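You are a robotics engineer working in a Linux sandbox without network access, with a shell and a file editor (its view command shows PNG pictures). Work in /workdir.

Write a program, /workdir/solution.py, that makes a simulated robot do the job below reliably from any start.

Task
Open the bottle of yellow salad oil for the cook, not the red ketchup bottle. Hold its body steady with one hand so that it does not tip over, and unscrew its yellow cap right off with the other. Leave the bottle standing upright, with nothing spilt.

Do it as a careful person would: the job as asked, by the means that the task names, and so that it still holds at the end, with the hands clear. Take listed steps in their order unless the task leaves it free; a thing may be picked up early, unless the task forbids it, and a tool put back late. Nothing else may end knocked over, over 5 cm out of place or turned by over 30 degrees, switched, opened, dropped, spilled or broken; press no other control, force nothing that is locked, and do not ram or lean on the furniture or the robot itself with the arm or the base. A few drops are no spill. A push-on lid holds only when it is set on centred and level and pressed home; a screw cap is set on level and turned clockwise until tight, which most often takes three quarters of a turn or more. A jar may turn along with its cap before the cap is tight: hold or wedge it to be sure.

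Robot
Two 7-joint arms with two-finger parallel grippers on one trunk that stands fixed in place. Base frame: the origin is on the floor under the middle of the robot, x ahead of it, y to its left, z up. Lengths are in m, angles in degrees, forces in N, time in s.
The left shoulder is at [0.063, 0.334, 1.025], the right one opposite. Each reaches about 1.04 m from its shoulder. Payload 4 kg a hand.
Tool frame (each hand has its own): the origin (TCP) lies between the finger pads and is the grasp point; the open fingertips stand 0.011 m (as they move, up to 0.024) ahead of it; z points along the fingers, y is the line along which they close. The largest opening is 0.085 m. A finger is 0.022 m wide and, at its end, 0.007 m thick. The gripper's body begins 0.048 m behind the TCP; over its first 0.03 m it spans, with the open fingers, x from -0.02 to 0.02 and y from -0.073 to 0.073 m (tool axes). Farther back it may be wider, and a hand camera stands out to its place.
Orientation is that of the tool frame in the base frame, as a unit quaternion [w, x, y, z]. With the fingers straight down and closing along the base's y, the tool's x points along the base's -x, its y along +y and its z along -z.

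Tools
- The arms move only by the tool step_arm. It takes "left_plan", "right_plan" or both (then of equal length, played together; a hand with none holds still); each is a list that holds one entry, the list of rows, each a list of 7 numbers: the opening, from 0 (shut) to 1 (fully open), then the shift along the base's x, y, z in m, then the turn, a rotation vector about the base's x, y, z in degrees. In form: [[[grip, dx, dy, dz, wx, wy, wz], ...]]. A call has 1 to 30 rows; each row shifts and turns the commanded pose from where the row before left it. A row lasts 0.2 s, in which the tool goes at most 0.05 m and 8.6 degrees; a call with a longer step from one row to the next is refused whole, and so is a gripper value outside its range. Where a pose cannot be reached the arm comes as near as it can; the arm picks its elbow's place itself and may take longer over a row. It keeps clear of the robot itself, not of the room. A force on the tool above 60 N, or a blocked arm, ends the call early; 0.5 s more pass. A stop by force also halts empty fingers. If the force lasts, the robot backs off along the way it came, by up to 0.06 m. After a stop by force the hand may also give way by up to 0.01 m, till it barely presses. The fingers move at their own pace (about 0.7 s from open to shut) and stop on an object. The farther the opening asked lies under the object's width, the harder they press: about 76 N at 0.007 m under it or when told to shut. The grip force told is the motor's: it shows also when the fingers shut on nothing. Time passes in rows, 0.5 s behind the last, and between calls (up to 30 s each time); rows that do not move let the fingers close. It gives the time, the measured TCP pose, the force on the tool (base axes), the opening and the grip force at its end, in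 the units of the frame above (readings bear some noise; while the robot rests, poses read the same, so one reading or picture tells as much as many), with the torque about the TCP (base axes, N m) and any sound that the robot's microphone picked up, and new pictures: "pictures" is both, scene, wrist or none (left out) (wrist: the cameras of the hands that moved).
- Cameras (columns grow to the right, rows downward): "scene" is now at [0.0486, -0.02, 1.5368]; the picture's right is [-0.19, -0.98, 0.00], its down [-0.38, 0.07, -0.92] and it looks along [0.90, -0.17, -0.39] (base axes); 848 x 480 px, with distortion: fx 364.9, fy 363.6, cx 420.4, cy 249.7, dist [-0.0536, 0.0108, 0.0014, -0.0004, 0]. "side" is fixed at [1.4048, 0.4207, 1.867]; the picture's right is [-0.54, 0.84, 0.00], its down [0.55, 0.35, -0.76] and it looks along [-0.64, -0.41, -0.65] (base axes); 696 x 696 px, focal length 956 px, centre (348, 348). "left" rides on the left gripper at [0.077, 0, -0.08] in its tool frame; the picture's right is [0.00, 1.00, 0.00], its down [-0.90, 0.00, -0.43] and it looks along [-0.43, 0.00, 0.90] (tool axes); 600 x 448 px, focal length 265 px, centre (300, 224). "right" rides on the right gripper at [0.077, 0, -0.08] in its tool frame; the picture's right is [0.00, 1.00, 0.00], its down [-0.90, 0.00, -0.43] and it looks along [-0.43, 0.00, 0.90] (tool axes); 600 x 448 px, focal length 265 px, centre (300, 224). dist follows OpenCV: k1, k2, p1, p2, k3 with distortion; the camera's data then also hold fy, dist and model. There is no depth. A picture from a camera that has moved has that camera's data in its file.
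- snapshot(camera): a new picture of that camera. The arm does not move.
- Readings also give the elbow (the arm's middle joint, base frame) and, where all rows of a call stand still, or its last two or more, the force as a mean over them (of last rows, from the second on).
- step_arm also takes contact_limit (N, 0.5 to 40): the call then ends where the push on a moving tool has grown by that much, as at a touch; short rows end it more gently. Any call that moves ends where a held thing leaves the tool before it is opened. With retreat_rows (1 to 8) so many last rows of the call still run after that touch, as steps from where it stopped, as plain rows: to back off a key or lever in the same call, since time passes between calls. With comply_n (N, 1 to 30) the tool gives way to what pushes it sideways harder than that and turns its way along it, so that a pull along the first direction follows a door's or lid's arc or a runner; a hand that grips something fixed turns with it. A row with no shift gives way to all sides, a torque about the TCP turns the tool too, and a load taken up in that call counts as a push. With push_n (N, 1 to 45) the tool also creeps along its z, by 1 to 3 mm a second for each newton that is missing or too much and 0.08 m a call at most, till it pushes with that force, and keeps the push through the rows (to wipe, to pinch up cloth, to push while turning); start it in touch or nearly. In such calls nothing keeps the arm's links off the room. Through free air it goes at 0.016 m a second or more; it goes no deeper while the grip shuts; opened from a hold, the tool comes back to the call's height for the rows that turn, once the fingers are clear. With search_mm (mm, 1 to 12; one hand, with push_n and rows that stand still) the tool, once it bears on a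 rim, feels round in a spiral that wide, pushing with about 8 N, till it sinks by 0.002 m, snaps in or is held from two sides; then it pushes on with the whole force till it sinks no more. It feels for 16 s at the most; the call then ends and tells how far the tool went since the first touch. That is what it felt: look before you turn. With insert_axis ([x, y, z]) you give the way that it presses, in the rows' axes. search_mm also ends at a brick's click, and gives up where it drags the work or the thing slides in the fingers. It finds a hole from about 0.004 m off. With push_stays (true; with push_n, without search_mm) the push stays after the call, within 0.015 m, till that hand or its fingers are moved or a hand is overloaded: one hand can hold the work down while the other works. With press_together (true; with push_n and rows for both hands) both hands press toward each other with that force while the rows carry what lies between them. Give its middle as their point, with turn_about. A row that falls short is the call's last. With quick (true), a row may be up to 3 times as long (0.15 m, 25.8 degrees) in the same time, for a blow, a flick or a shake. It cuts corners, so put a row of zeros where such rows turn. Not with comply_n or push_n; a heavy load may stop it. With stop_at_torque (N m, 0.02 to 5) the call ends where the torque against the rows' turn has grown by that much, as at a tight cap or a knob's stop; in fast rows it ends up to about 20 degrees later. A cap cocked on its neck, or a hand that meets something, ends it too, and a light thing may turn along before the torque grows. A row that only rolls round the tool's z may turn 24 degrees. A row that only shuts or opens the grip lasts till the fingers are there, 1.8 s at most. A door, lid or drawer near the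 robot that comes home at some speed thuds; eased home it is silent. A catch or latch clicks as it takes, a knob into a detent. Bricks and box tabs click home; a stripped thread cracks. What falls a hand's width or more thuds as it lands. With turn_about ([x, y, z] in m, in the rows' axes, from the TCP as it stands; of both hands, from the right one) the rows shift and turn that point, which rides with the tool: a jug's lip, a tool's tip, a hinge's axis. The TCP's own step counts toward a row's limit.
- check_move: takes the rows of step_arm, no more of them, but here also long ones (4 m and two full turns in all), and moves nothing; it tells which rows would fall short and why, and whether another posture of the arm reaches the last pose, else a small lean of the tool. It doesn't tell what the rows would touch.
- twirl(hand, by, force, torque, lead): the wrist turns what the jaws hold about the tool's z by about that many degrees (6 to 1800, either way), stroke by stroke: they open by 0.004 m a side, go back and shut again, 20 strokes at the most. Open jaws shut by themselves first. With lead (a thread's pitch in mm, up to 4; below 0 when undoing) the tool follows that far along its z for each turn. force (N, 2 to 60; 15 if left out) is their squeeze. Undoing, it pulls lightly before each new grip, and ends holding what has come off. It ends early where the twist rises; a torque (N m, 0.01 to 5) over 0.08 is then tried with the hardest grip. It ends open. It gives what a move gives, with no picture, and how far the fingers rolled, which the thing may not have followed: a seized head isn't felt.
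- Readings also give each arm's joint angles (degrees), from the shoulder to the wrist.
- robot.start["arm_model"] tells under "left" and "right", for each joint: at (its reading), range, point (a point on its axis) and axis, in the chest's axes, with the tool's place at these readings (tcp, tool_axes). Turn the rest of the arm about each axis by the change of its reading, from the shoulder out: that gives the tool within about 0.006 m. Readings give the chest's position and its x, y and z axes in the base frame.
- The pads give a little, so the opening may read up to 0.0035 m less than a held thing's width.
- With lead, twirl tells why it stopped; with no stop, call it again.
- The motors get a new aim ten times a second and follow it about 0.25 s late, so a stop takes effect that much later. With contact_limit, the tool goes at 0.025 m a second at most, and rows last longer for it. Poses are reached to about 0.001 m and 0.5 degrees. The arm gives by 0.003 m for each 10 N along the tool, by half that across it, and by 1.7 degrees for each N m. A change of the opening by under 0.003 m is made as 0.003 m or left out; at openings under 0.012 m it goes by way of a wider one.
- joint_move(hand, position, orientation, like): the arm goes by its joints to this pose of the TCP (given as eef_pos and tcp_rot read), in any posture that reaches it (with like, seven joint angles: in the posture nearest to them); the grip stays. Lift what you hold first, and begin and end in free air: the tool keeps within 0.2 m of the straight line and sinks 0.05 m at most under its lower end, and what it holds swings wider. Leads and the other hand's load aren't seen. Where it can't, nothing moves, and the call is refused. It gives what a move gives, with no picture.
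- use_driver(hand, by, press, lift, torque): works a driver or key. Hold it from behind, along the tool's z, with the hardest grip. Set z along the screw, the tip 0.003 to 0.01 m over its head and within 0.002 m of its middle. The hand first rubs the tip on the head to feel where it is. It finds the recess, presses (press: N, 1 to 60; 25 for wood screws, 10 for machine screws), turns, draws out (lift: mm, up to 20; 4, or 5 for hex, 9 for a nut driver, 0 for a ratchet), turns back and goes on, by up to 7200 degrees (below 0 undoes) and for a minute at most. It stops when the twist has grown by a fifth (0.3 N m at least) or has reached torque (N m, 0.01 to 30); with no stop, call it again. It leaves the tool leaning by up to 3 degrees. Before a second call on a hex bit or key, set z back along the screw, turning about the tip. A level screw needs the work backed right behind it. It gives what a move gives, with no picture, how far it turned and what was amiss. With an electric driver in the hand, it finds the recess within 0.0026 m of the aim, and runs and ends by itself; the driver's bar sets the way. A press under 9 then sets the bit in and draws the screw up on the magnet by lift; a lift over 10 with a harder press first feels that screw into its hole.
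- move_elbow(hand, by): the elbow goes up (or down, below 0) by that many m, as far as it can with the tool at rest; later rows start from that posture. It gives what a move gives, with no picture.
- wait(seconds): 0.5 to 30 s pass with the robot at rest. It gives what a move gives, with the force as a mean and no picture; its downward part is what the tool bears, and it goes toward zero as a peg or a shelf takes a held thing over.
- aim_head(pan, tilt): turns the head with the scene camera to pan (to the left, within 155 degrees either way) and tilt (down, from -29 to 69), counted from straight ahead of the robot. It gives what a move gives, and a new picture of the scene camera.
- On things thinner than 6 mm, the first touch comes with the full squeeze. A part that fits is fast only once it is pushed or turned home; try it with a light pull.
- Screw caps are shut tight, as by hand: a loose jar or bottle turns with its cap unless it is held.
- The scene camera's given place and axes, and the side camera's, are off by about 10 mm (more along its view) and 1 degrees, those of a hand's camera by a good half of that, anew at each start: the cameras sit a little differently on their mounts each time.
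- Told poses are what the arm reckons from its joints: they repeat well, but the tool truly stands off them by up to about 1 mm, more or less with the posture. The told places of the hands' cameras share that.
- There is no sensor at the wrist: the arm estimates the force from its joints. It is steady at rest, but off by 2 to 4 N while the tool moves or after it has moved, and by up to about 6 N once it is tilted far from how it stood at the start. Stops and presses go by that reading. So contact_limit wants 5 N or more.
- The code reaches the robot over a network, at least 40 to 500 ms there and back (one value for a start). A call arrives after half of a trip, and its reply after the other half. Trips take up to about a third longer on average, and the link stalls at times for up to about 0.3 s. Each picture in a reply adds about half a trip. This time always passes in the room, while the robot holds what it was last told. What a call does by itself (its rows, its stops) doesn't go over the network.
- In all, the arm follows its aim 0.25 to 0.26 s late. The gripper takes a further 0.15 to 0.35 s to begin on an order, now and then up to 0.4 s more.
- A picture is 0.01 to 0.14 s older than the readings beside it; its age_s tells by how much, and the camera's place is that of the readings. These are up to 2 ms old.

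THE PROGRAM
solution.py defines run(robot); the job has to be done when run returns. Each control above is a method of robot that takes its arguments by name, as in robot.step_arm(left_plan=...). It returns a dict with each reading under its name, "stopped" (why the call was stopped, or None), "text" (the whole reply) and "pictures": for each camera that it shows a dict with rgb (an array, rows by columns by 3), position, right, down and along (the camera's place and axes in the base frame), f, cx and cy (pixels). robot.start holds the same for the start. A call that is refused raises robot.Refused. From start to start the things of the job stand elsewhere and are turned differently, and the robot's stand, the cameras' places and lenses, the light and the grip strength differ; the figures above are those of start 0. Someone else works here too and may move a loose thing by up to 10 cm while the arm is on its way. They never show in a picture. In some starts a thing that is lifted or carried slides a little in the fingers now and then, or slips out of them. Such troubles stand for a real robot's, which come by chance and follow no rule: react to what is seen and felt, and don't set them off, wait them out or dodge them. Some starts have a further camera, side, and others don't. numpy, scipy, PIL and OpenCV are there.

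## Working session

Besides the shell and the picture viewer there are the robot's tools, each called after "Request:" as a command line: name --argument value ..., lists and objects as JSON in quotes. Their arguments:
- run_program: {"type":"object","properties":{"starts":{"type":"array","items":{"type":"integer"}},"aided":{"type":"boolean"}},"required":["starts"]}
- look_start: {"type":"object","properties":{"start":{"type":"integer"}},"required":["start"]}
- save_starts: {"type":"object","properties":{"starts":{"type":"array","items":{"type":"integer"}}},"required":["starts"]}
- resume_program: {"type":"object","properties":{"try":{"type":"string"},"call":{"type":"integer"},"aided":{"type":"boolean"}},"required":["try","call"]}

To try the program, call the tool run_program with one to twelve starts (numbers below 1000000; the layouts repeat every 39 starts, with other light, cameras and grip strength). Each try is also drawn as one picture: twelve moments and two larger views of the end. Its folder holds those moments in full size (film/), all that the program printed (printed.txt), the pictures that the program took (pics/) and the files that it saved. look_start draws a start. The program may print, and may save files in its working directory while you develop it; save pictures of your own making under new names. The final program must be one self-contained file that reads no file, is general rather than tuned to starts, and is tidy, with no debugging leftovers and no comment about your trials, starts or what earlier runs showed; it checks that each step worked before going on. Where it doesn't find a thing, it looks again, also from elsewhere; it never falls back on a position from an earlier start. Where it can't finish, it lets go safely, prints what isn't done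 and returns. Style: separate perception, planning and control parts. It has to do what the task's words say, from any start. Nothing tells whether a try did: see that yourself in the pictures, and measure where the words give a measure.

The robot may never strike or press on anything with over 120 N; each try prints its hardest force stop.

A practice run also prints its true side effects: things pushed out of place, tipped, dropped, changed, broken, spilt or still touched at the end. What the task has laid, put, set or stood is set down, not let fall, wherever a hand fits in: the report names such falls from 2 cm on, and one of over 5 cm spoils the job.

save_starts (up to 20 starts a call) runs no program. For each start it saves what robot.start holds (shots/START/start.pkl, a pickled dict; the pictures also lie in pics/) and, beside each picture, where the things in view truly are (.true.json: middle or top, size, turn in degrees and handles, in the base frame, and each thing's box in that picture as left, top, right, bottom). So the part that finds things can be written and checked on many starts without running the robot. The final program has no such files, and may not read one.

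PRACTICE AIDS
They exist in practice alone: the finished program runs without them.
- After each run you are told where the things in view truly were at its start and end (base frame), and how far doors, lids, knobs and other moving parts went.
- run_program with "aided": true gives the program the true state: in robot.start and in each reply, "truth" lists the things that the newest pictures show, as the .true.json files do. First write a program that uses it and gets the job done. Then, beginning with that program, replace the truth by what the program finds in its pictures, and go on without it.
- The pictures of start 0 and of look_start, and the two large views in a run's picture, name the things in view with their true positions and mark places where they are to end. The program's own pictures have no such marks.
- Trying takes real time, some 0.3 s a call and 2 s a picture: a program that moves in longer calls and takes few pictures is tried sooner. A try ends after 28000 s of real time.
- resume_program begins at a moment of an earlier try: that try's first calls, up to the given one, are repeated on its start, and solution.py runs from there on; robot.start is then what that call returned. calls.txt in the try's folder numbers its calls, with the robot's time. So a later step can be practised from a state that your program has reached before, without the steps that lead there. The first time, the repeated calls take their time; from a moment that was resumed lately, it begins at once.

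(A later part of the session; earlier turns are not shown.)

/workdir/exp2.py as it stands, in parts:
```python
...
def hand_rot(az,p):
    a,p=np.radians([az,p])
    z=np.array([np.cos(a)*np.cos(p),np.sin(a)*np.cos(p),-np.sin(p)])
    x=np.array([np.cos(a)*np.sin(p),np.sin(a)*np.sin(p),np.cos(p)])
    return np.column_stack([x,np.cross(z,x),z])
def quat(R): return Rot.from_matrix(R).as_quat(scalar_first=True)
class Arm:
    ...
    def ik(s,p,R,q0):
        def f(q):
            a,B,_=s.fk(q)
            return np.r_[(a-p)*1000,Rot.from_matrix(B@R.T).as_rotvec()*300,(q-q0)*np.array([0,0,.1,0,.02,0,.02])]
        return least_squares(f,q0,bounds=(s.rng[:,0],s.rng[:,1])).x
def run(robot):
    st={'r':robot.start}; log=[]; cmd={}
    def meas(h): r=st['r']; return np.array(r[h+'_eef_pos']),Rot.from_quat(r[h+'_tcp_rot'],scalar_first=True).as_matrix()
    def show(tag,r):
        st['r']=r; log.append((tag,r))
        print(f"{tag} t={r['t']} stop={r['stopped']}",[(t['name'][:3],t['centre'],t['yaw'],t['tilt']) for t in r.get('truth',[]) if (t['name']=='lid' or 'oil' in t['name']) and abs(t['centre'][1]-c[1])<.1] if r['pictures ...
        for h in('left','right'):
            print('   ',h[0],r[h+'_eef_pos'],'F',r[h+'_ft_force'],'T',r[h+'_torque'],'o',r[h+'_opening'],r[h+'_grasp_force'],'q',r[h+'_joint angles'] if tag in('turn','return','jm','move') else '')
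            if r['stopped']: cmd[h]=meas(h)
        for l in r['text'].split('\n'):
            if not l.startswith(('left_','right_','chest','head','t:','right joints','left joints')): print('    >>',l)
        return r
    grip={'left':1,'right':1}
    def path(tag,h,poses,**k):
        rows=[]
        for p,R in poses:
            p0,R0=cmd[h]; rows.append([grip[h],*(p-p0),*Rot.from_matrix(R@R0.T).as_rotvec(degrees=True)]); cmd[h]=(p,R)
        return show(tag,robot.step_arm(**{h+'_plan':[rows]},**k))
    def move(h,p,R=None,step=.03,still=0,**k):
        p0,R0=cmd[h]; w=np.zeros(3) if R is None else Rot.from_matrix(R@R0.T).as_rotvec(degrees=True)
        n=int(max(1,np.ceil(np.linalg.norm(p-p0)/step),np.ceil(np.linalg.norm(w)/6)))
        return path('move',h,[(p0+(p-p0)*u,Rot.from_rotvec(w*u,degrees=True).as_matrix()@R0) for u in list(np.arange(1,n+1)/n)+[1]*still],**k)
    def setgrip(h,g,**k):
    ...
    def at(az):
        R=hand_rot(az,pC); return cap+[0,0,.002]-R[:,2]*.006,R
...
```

View /tmp/a.png

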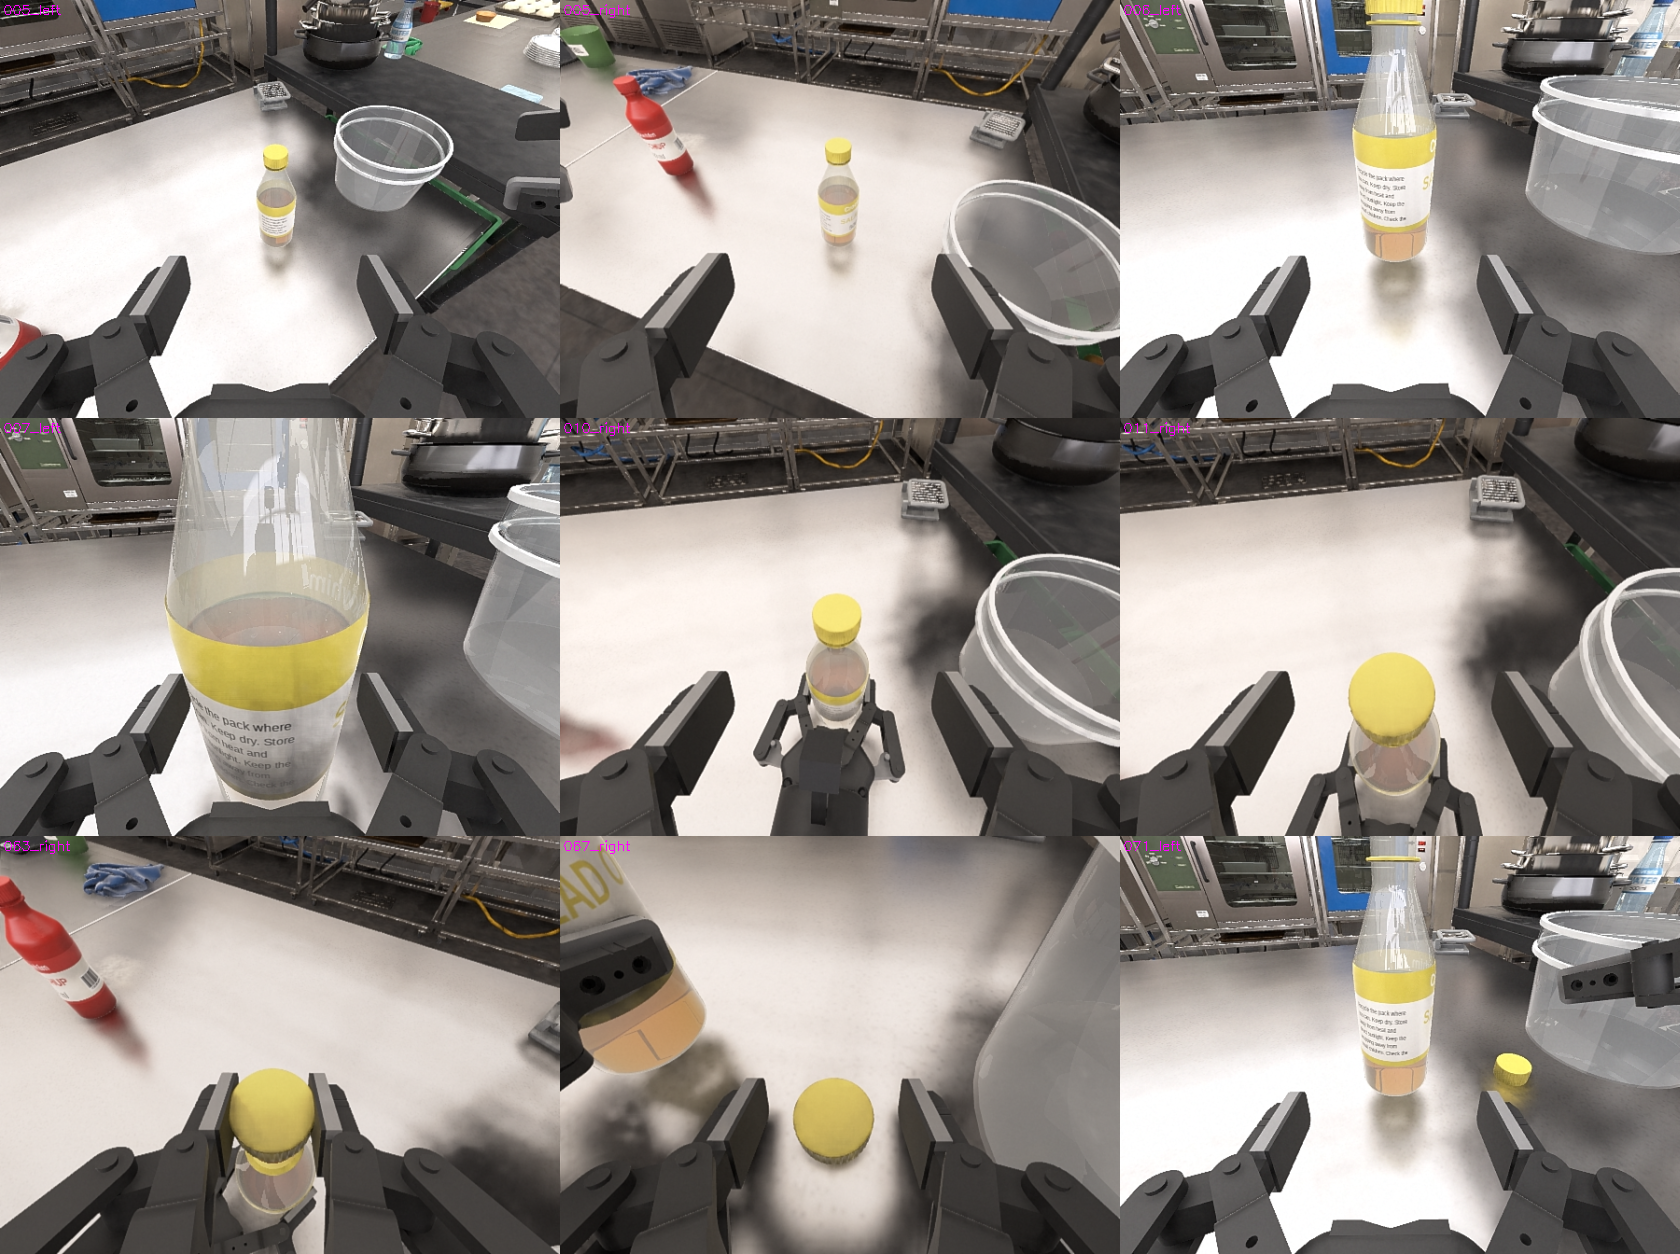

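```bash
cd /workdir; cat > meas.py <<'E'
import pickle,numpy as np,cv2
log=pickle.load(open('runs/004_start0/log.pkl','rb'))
pics=[(i,c,r['pictures'][c],r) for i,(t,r) in enumerate(log) for c in r['pictures']]
def proj(p,X):
    d=np.asarray(X)-p['position']; z=d@p['along']; return np.stack([p['cx']+p['f']*(d@p['right'])/z,p['cy']+p['f']*(d@p['down'])/z],-1)
for k in (1,3,4):
    i,c,p,r=pics[k]; 
    b=np.array([.933,-.082,.88]); v=p['position']-b; v[2]=0; v/=np.linalg.norm(v)
    print(i,c)
    if c=='scene': continue
    out=[]
    for z in np.arange(0,.13,.004):
        u=proj(p,b+v*.032+[0,0,z]).round().astype(int)
        if 0<=u[1]<448: out.append(f"{z:.3f}:{tuple(int(a) for a in p['rgb'][u[1],u[0]])}")
    print(' '.join(out))
ims=[]
from scipy.spatial.transform import Rotation as Rot
for k in (0,1,2):
    i,c,p,r=pics[k]
    if c=='scene': continue
    im=p['rgb'][:,:,::-1].copy(); R=Rot.from_quat(r[c+'_tcp_rot'],scalar_first=True).as_matrix()
    print(c,R.T@(p['position']-r[c+'_eef_pos']),R.T@p['along'],p['f'])
    big=cv2.resize(im,None,fx=4,fy=4,interpolation=cv2.INTER_CUBIC)
    for s in(-1,1):
        X=np.array([[.011,s*.0426,.011],[.011,s*.0496,.011],[.011,s*.0496,-.0265],[.011,s*.0426,-.0265]])
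        u=proj(p,X@R.T+r[c+'_eef_pos']); cv2.polylines(big,[((u+.5)*4).astype(np.int32)],True,(0,0,255),1)
    ims.append(big[250*4:390*4,80*4:500*4])
cv2.imwrite('/tmp/a.png',np.vstack(ims))
E
python3 meas.py
```

```text
2 right
0.000:(207, 193, 179) 0.004:(204, 190, 176) 0.008:(198, 185, 170) 0.012:(184, 170, 154) 0.016:(171, 154, 137) 0.020:(173, 154, 136) 0.024:(187, 158, 134) 0.028:(203, 167, 137) 0.032:(206, 166, 134) 0.036:(204, 161, 128) 0.040:(204, 161, 124) 0.044:(202, 165, 116) 0.048:(218, 198, 144) 0.052:(240, 227, 197) 0.056:(233, 225, 219) 0.060:(233, 224, 218) 0.064:(232, 223, 218) 0.068:(233, 224, 218) 0.072:(233, 224, 219) 0.076:(232, 224, 219) 0.080:(236, 226, 217) 0.084:(233, 222, 211) 0.088:(237, 226, 211) 0.092:(235, 225, 210) 0.096:(234, 225, 218) 0.100:(236, 227, 216) 0.104:(240, 229, 200) 0.108:(216, 197, 111) 0.112:(221, 200, 99) 0.116:(223, 203, 100) 0.120:(223, 203, 100) 0.124:(223, 204, 102) 0.128:(220, 198, 128)
3 left
0.000:(147, 135, 117) 0.004:(143, 132, 114) 0.008:(132, 123, 106) 0.012:(221, 184, 146) 0.016:(222, 181, 139) 0.020:(223, 180, 137) 0.024:(223, 177, 136) 0.028:(220, 177, 136) 0.032:(223, 178, 137) 0.036:(221, 176, 135) 0.040:(223, 180, 145) 0.044:(219, 198, 105) 0.048:(204, 189, 123) 0.052:(238, 232, 227) 0.056:(133, 128, 125) 0.060:(241, 237, 231) 0.064:(244, 237, 234) 0.068:(254, 249, 245) 0.072:(255, 254, 251) 0.076:(246, 241, 239) 0.080:(247, 243, 240) 0.084:(147, 144, 140) 0.088:(249, 244, 240) 0.092:(160, 157, 153) 0.096:(248, 244, 242) 0.100:(233, 212, 100) 0.104:(234, 214, 95) 0.108:(237, 218, 95) 0.112:(243, 223, 102) 0.116:(241, 221, 100) 0.120:(187, 180, 141) 0.124:(252, 248, 242) 0.128:(240, 236, 225)
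4 left
0.020:(74, 71, 69) 0.024:(76, 74, 70) 0.028:(73, 72, 69) 0.032:(77, 74, 72) 0.036:(69, 66, 63) 0.040:(69, 67, 64) 0.044:(75, 73, 71) 0.048:(68, 64, 61) 0.052:(182, 173, 164) 0.056:(97, 89, 73) 0.060:(97, 90, 79) 0.064:(98, 94, 90) 0.068:(101, 96, 94) 0.072:(109, 104, 101) 0.076:(129, 123, 118) 0.080:(88, 81, 78) 0.084:(162, 156, 151) 0.088:(162, 156, 151) 0.092:(138, 134, 130) 0.096:(178, 173, 169) 0.100:(181, 175, 171) 0.104:(166, 153, 105) 0.108:(183, 166, 70) 0.112:(187, 170, 72) 0.116:(197, 180, 77) 0.120:(204, 185, 80) 0.124:(176, 164, 155) 0.128:(193, 175, 161)
right [ 0.076513    0.00024003 -0.07954165] [-4.27833568e-01  6.74647169e-04  9.03911535e-01] 265.3
left [ 7.75187052e-02 -2.70245621e-05 -8.03779797e-02] [-0.42990956 -0.00100806  0.90286475] 265.3
```

View /tmp/a.png

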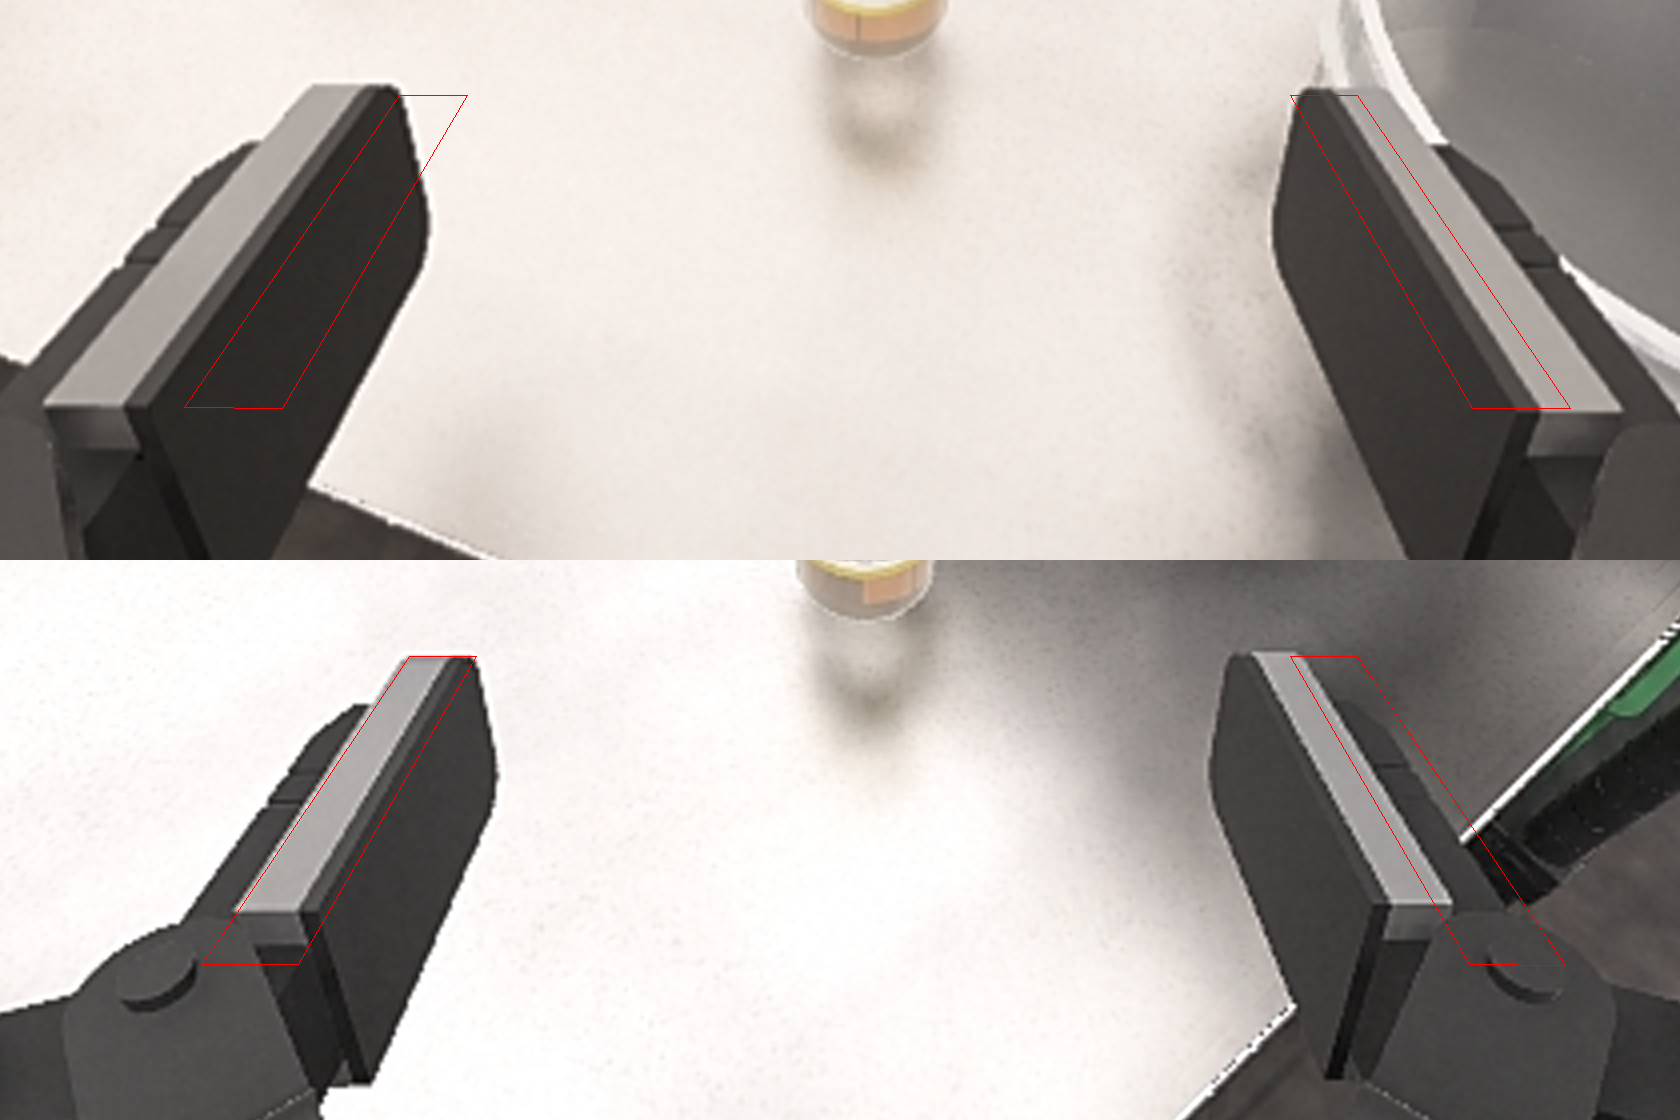

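```bash
cd /workdir; cat > solution.py <<'E'
import numpy as np, pickle
from scipy.spatial.transform import Rotation as Rot
from scipy.optimize import least_squares
np.set_printoptions(precision=3,suppress=True,linewidth=200)
E
python3 - <<'E'
s=open('/workdir/exp2.py').read()
s=s[:s.index("def run(robot)")]+'''def run(robot):
    b=[t for t in robot.start['truth'] if 'oil' in t['name']][0]; c=np.array(b['centre']); cap=np.array([c[0],c[1],1.073])
    mid=np.degrees(np.arctan2(c[1],c[0])); log=[robot.start]
    for h,s in(('right',1),('left',-1)):
        a=Arm(robot.start,h); az=mid+32*s
        D=np.linalg.norm((cap-a.pt[1])[:2]); R=hand_rot(az,40)
        P=cap-max(.2,D-.75)*np.array([np.cos(np.radians(az)),np.sin(np.radians(az)),0])+[0,0,.15]
        q0=np.array([a.at[0],20,0,80,0,40,0.]); q=a.ik(P,R,q0)
        r=robot.joint_move(hand=h,position=P.tolist(),orientation=quat(R).tolist(),like=q.tolist())
        print(h,r['stopped'],r['t'],r[h+'_joint angles'],np.round(r[h+'_elbow'],2))
    r=robot.aim_head(pan=mid,tilt=float(np.degrees(np.arctan2(.57,np.linalg.norm(c[:2])))))
    log.append(r)
    for h in('left','right'): log.append(robot.snapshot(camera=h))
    pickle.dump(log,open('log.pkl','wb'))
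'''
open('/workdir/solution.py','w').write(s)
E
```

```text
(no output)
```

Request:
run_program --starts '[3,11,12,16,24,29,31,33,35,37,2,8]' --aided true

```text
start 3: the program ran to its end; ended at 14 s after 5 calls; force stops 0; side effects: none; picture: runs/005_start3/film.png
truly, at the start (base frame, m): salad oil bottle middle [0.84, 0.228, 0.979], turned 72.0 degrees
truly, at the end (base frame, m): salad oil bottle middle [0.84, 0.228, 0.979], turned 72.0 degrees; lid middle [0.84, 0.228, 1.073], turned 72.0 degrees; lid middle [0.851, 0.329, 1.073], turned -86.0 degrees; ketchup bottle middle [0.851, 0.329, 0.979], turned -86.0 degrees
right None 6.5 [24.8, 31.2, -1.8, 52.0, -19.8, 50.8, 27.4] [ 0.26 -0.24  1.38]
left None 13.1 [-2.1, 6.6, 2.1, 87.2, -24.8, 40.9, 33.0] [0.11 0.34 1.44]

start 11: the program ran to its end; ended at 15 s after 5 calls; force stops 0; side effects: none; picture: runs/005_start11/film.png
truly, at the start (base frame, m): salad oil bottle middle [0.767, -0.297, 0.979], turned 78.0 degrees
truly, at the end (base frame, m): salad oil bottle middle [0.767, -0.297, 0.979], turned 78.0 degrees; lid middle [0.767, -0.297, 1.073], turned 78.0 degrees; lid middle [0.87, 0.086, 1.073], turned -97.0 degrees; ketchup bottle middle [0.87, 0.086, 0.979], turned -97.0 degrees
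right None 6.5 [-6.1, -4.4, 4.0, 98.7, -25.0, 40.4, 33.7] [ 0.03 -0.33  1.44]
left None 13.0 [31.3, 30.2, -0.8, 53.9, -20.9, 49.9, 28.0] [0.24 0.23 1.39]

start 12: the program ran to its end; ended at 19 s after 5 calls; force stops 0; side effects: none; picture: runs/005_start12/film.png
truly, at the start (base frame, m): salad oil bottle middle [0.785, -0.356, 0.979], turned 2.0 degrees
truly, at the end (base frame, m): salad oil bottle middle [0.785, -0.356, 0.979], turned 2.0 degrees; lid middle [0.785, -0.356, 1.073], turned 2.0 degrees; lid middle [0.967, 0.036, 1.073], turned -97.0 degrees; clear round tub middle [0.815, -0.613, 0.946], turned -97.0 degrees
right None 10.0 [-34.1, -0.8, -17.4, 95.0, -28.3, 42.0, 37.6] [ 0.05 -0.33  1.44]
left None 16.5 [31.7, 32.0, 0.4, 50.6, -24.2, 52.7, 31.8] [0.25 0.22 1.38]

start 16: the program ran to its end; ended at 14 s after 5 calls; force stops 0; side effects: none; picture: runs/005_start16/film.png
truly, at the start (base frame, m): salad oil bottle middle [0.735, -0.369, 0.979], turned 73.0 degrees
truly, at the end (base frame, m): salad oil bottle middle [0.735, -0.369, 0.979], turned 73.0 degrees; lid middle [0.735, -0.369, 1.073], turned 73.0 degrees
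right None 6.6 [-13.8, -8.5, 3.9, 102.1, -25.8, 41.8, 35.6] [-0.   -0.32  1.44]
left None 12.4 [34.3, 31.9, -1.4, 50.9, -22.0, 51.9, 29.7] [0.25 0.21 1.38]

start 24: the program ran to its end; ended at 17 s after 5 calls; force stops 0; side effects: none; picture: runs/005_start24/film.png
truly, at the start (base frame, m): salad oil bottle middle [0.735, 0.006, 0.979], turned 44.0 degrees; lid middle [0.59, 0.225, 1.073], turned -88.0 degrees; ketchup bottle middle [0.59, 0.225, 0.979], turned -88.0 degrees; clear round tub middle [0.531, -0.343, 0.946], turned -88.0 degrees; lid middle [0.735, 0.006, 1.073], turned 44.0 degrees
truly, at the end (base frame, m): salad oil bottle middle [0.735, 0.006, 0.979], turned 44.0 degrees; lid middle [0.59, 0.225, 1.073], turned -88.0 degrees; lid middle [0.735, 0.006, 1.073], turned 44.0 degrees; ketchup bottle middle [0.59, 0.225, 0.979], turned -88.0 degrees; clear round tub middle [0.531, -0.343, 0.946], turned -88.0 degrees
right None 7.0 [24.8, 1.1, 7.1, 93.0, -18.6, 38.4, 24.5] [ 0.07 -0.33  1.44]
left None 14.1 [23.6, 0.3, 6.3, 94.0, -17.6, 38.0, 23.6] [0.06 0.33 1.45]

start 29: the program ran to its end; ended at 17 s after 5 calls; force stops 0; side effects: none; picture: runs/005_start29/film.png
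truly, at the start (base frame, m): salad oil bottle middle [0.703, 0.003, 0.979], turned 6.0 degrees; lid middle [0.703, 0.003, 1.073], turned 6.0 degrees; lid middle [0.733, 0.244, 1.073], turned -88.0 degrees; clear round tub middle [0.496, -0.483, 0.946], turned -88.0 degrees
truly, at the end (base frame, m): salad oil bottle middle [0.703, 0.003, 0.979], turned 6.0 degrees; lid middle [0.703, 0.003, 1.073], turned 6.0 degrees; lid middle [0.733, 0.244, 1.073], turned -88.0 degrees; ketchup bottle middle [0.733, 0.244, 0.979], turned -88.0 degrees
right None 7.2 [24.4, -3.2, 4.4, 97.2, -15.3, 37.7, 20.4] [ 0.04 -0.34  1.44]
left None 14.7 [19.0, -3.6, -0.4, 97.9, -15.7, 37.2, 20.8] [0.04 0.34 1.44]

start 31: the program ran to its end; ended at 16 s after 5 calls; force stops 0; side effects: none; picture: runs/005_start31/film.png
truly, at the start (base frame, m): salad oil bottle middle [0.994, -0.045, 0.979], turned -71.0 degrees
truly, at the end (base frame, m): salad oil bottle middle [0.994, -0.045, 0.979], turned -71.0 degrees; lid middle [0.994, -0.045, 1.073], turned -71.0 degrees; lid middle [1.122, 0.146, 1.073], turned -96.0 degrees; ketchup bottle middle [1.122, 0.146, 0.979], turned -96.0 degrees
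right None 6.8 [5.8, 32.1, -0.5, 50.5, -22.2, 52.2, 29.7] [ 0.28 -0.31  1.38]
left None 13.6 [10.2, 32.4, 0.4, 50.0, -23.8, 52.7, 31.2] [0.28 0.3  1.38]

start 33: the program ran to its end; ended at 17 s after 5 calls; force stops 0; side effects: none; picture: runs/005_start33/film.png
truly, at the start (base frame, m): salad oil bottle middle [0.633, 0.004, 0.979], turned -91.0 degrees; lid middle [0.633, 0.004, 1.073], turned -91.0 degrees; lid middle [0.69, -0.086, 1.073], turned 92.0 degrees; ketchup bottle middle [0.69, -0.086, 0.979], turned 92.0 degrees
truly, at the end (base frame, m): salad oil bottle middle [0.633, 0.004, 0.979], turned -91.0 degrees; lid middle [0.633, 0.004, 1.073], turned -91.0 degrees; lid middle [0.69, -0.086, 1.073], turned 92.0 degrees; ketchup bottle middle [0.69, -0.086, 0.979], turned 92.0 degrees
right None 7.5 [24.6, -12.0, -1.0, 104.5, -8.4, 37.9, 11.0] [-0.02 -0.37  1.44]
left None 15.4 [24.2, -12.5, -0.9, 104.9, -8.4, 38.0, 10.6] [-0.02  0.37  1.44]

start 35: the program ran to its end; ended at 19 s after 5 calls; force stops 0; side effects: none; picture: runs/005_start35/film.png
truly, at the start (base frame, m): salad oil bottle middle [0.73, 0.305, 0.979], turned 167.0 degrees; lid middle [0.73, 0.305, 1.073], turned 167.0 degrees
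truly, at the end (base frame, m): salad oil bottle middle [0.73, 0.305, 0.979], turned 167.0 degrees; lid middle [0.73, 0.305, 1.073], turned 167.0 degrees; lid middle [0.902, 0.485, 1.073], turned -84.0 degrees
right None 6.3 [33.0, 26.5, -0.7, 59.8, -21.9, 47.7, 29.3] [ 0.22 -0.23  1.4 ]
left None 17.1 [-8.2, -9.7, 2.3, 102.8, -22.9, 41.1, 31.1] [-0.01  0.32  1.44]

start 37: the program ran to its end; ended at 18 s after 5 calls; force stops 0; side effects: none; picture: runs/005_start37/film.png
truly, at the start (base frame, m): salad oil bottle middle [0.742, -0.399, 0.979], turned 118.0 degrees; lid middle [0.742, -0.399, 1.073], turned 118.0 degrees
truly, at the end (base frame, m): salad oil bottle middle [0.742, -0.399, 0.979], turned 118.0 degrees; lid middle [0.742, -0.399, 1.073], turned 118.0 degrees; lid middle [0.942, 0.034, 1.073], turned -92.0 degrees; clear round tub middle [0.843, -0.574, 0.946], turned -92.0 degrees
right None 10.2 [-20.8, -6.6, 0.9, 100.2, -28.6, 43.3, 38.7] [ 0.01 -0.32  1.44]
left None 16.0 [33.8, 32.7, -2.0, 49.5, -22.8, 53.3, 31.6] [0.25 0.21 1.38]

start 2: the program ran to its end; ended at 17 s after 5 calls; force stops 0; side effects: none; picture: runs/005_start2/film.png
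truly, at the start (base frame, m): salad oil bottle middle [0.903, 0.035, 0.979], turned 171.0 degrees
truly, at the end (base frame, m): salad oil bottle middle [0.903, 0.035, 0.979], turned 171.0 degrees; lid middle [0.869, 0.139, 1.073], turned -94.0 degrees; lid middle [0.903, 0.035, 1.073], turned 171.0 degrees; ketchup bottle middle [0.869, 0.139, 0.979], turned -94.0 degrees
right None 6.7 [13.1, 25.6, -1.4, 61.2, -20.2, 46.9, 28.1] [ 0.24 -0.29  1.4 ]
left None 13.8 [8.4, 21.9, -1.5, 67.0, -21.2, 45.1, 29.0] [0.22 0.31 1.42]

start 8: the program ran to its end; ended at 15 s after 5 calls; force stops 0; side effects: none; picture: runs/005_start8/film.png
truly, at the start (base frame, m): salad oil bottle middle [0.949, 0.115, 0.979], turned -109.0 degrees
truly, at the end (base frame, m): salad oil bottle middle [0.949, 0.115, 0.979], turned -109.0 degrees; lid middle [0.949, 0.115, 1.073], turned -109.0 degrees; lid middle [0.916, 0.396, 1.073], turned -86.0 degrees; ketchup bottle middle [0.916, 0.396, 0.979], turned -86.0 degrees
right None 6.4 [14.7, 32.0, -1.7, 50.6, -21.2, 51.9, 29.3] [ 0.28 -0.28  1.38]
left None 13.4 [3.1, 25.5, -0.1, 61.3, -22.9, 47.8, 30.3] [0.24 0.32 1.4 ]
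```

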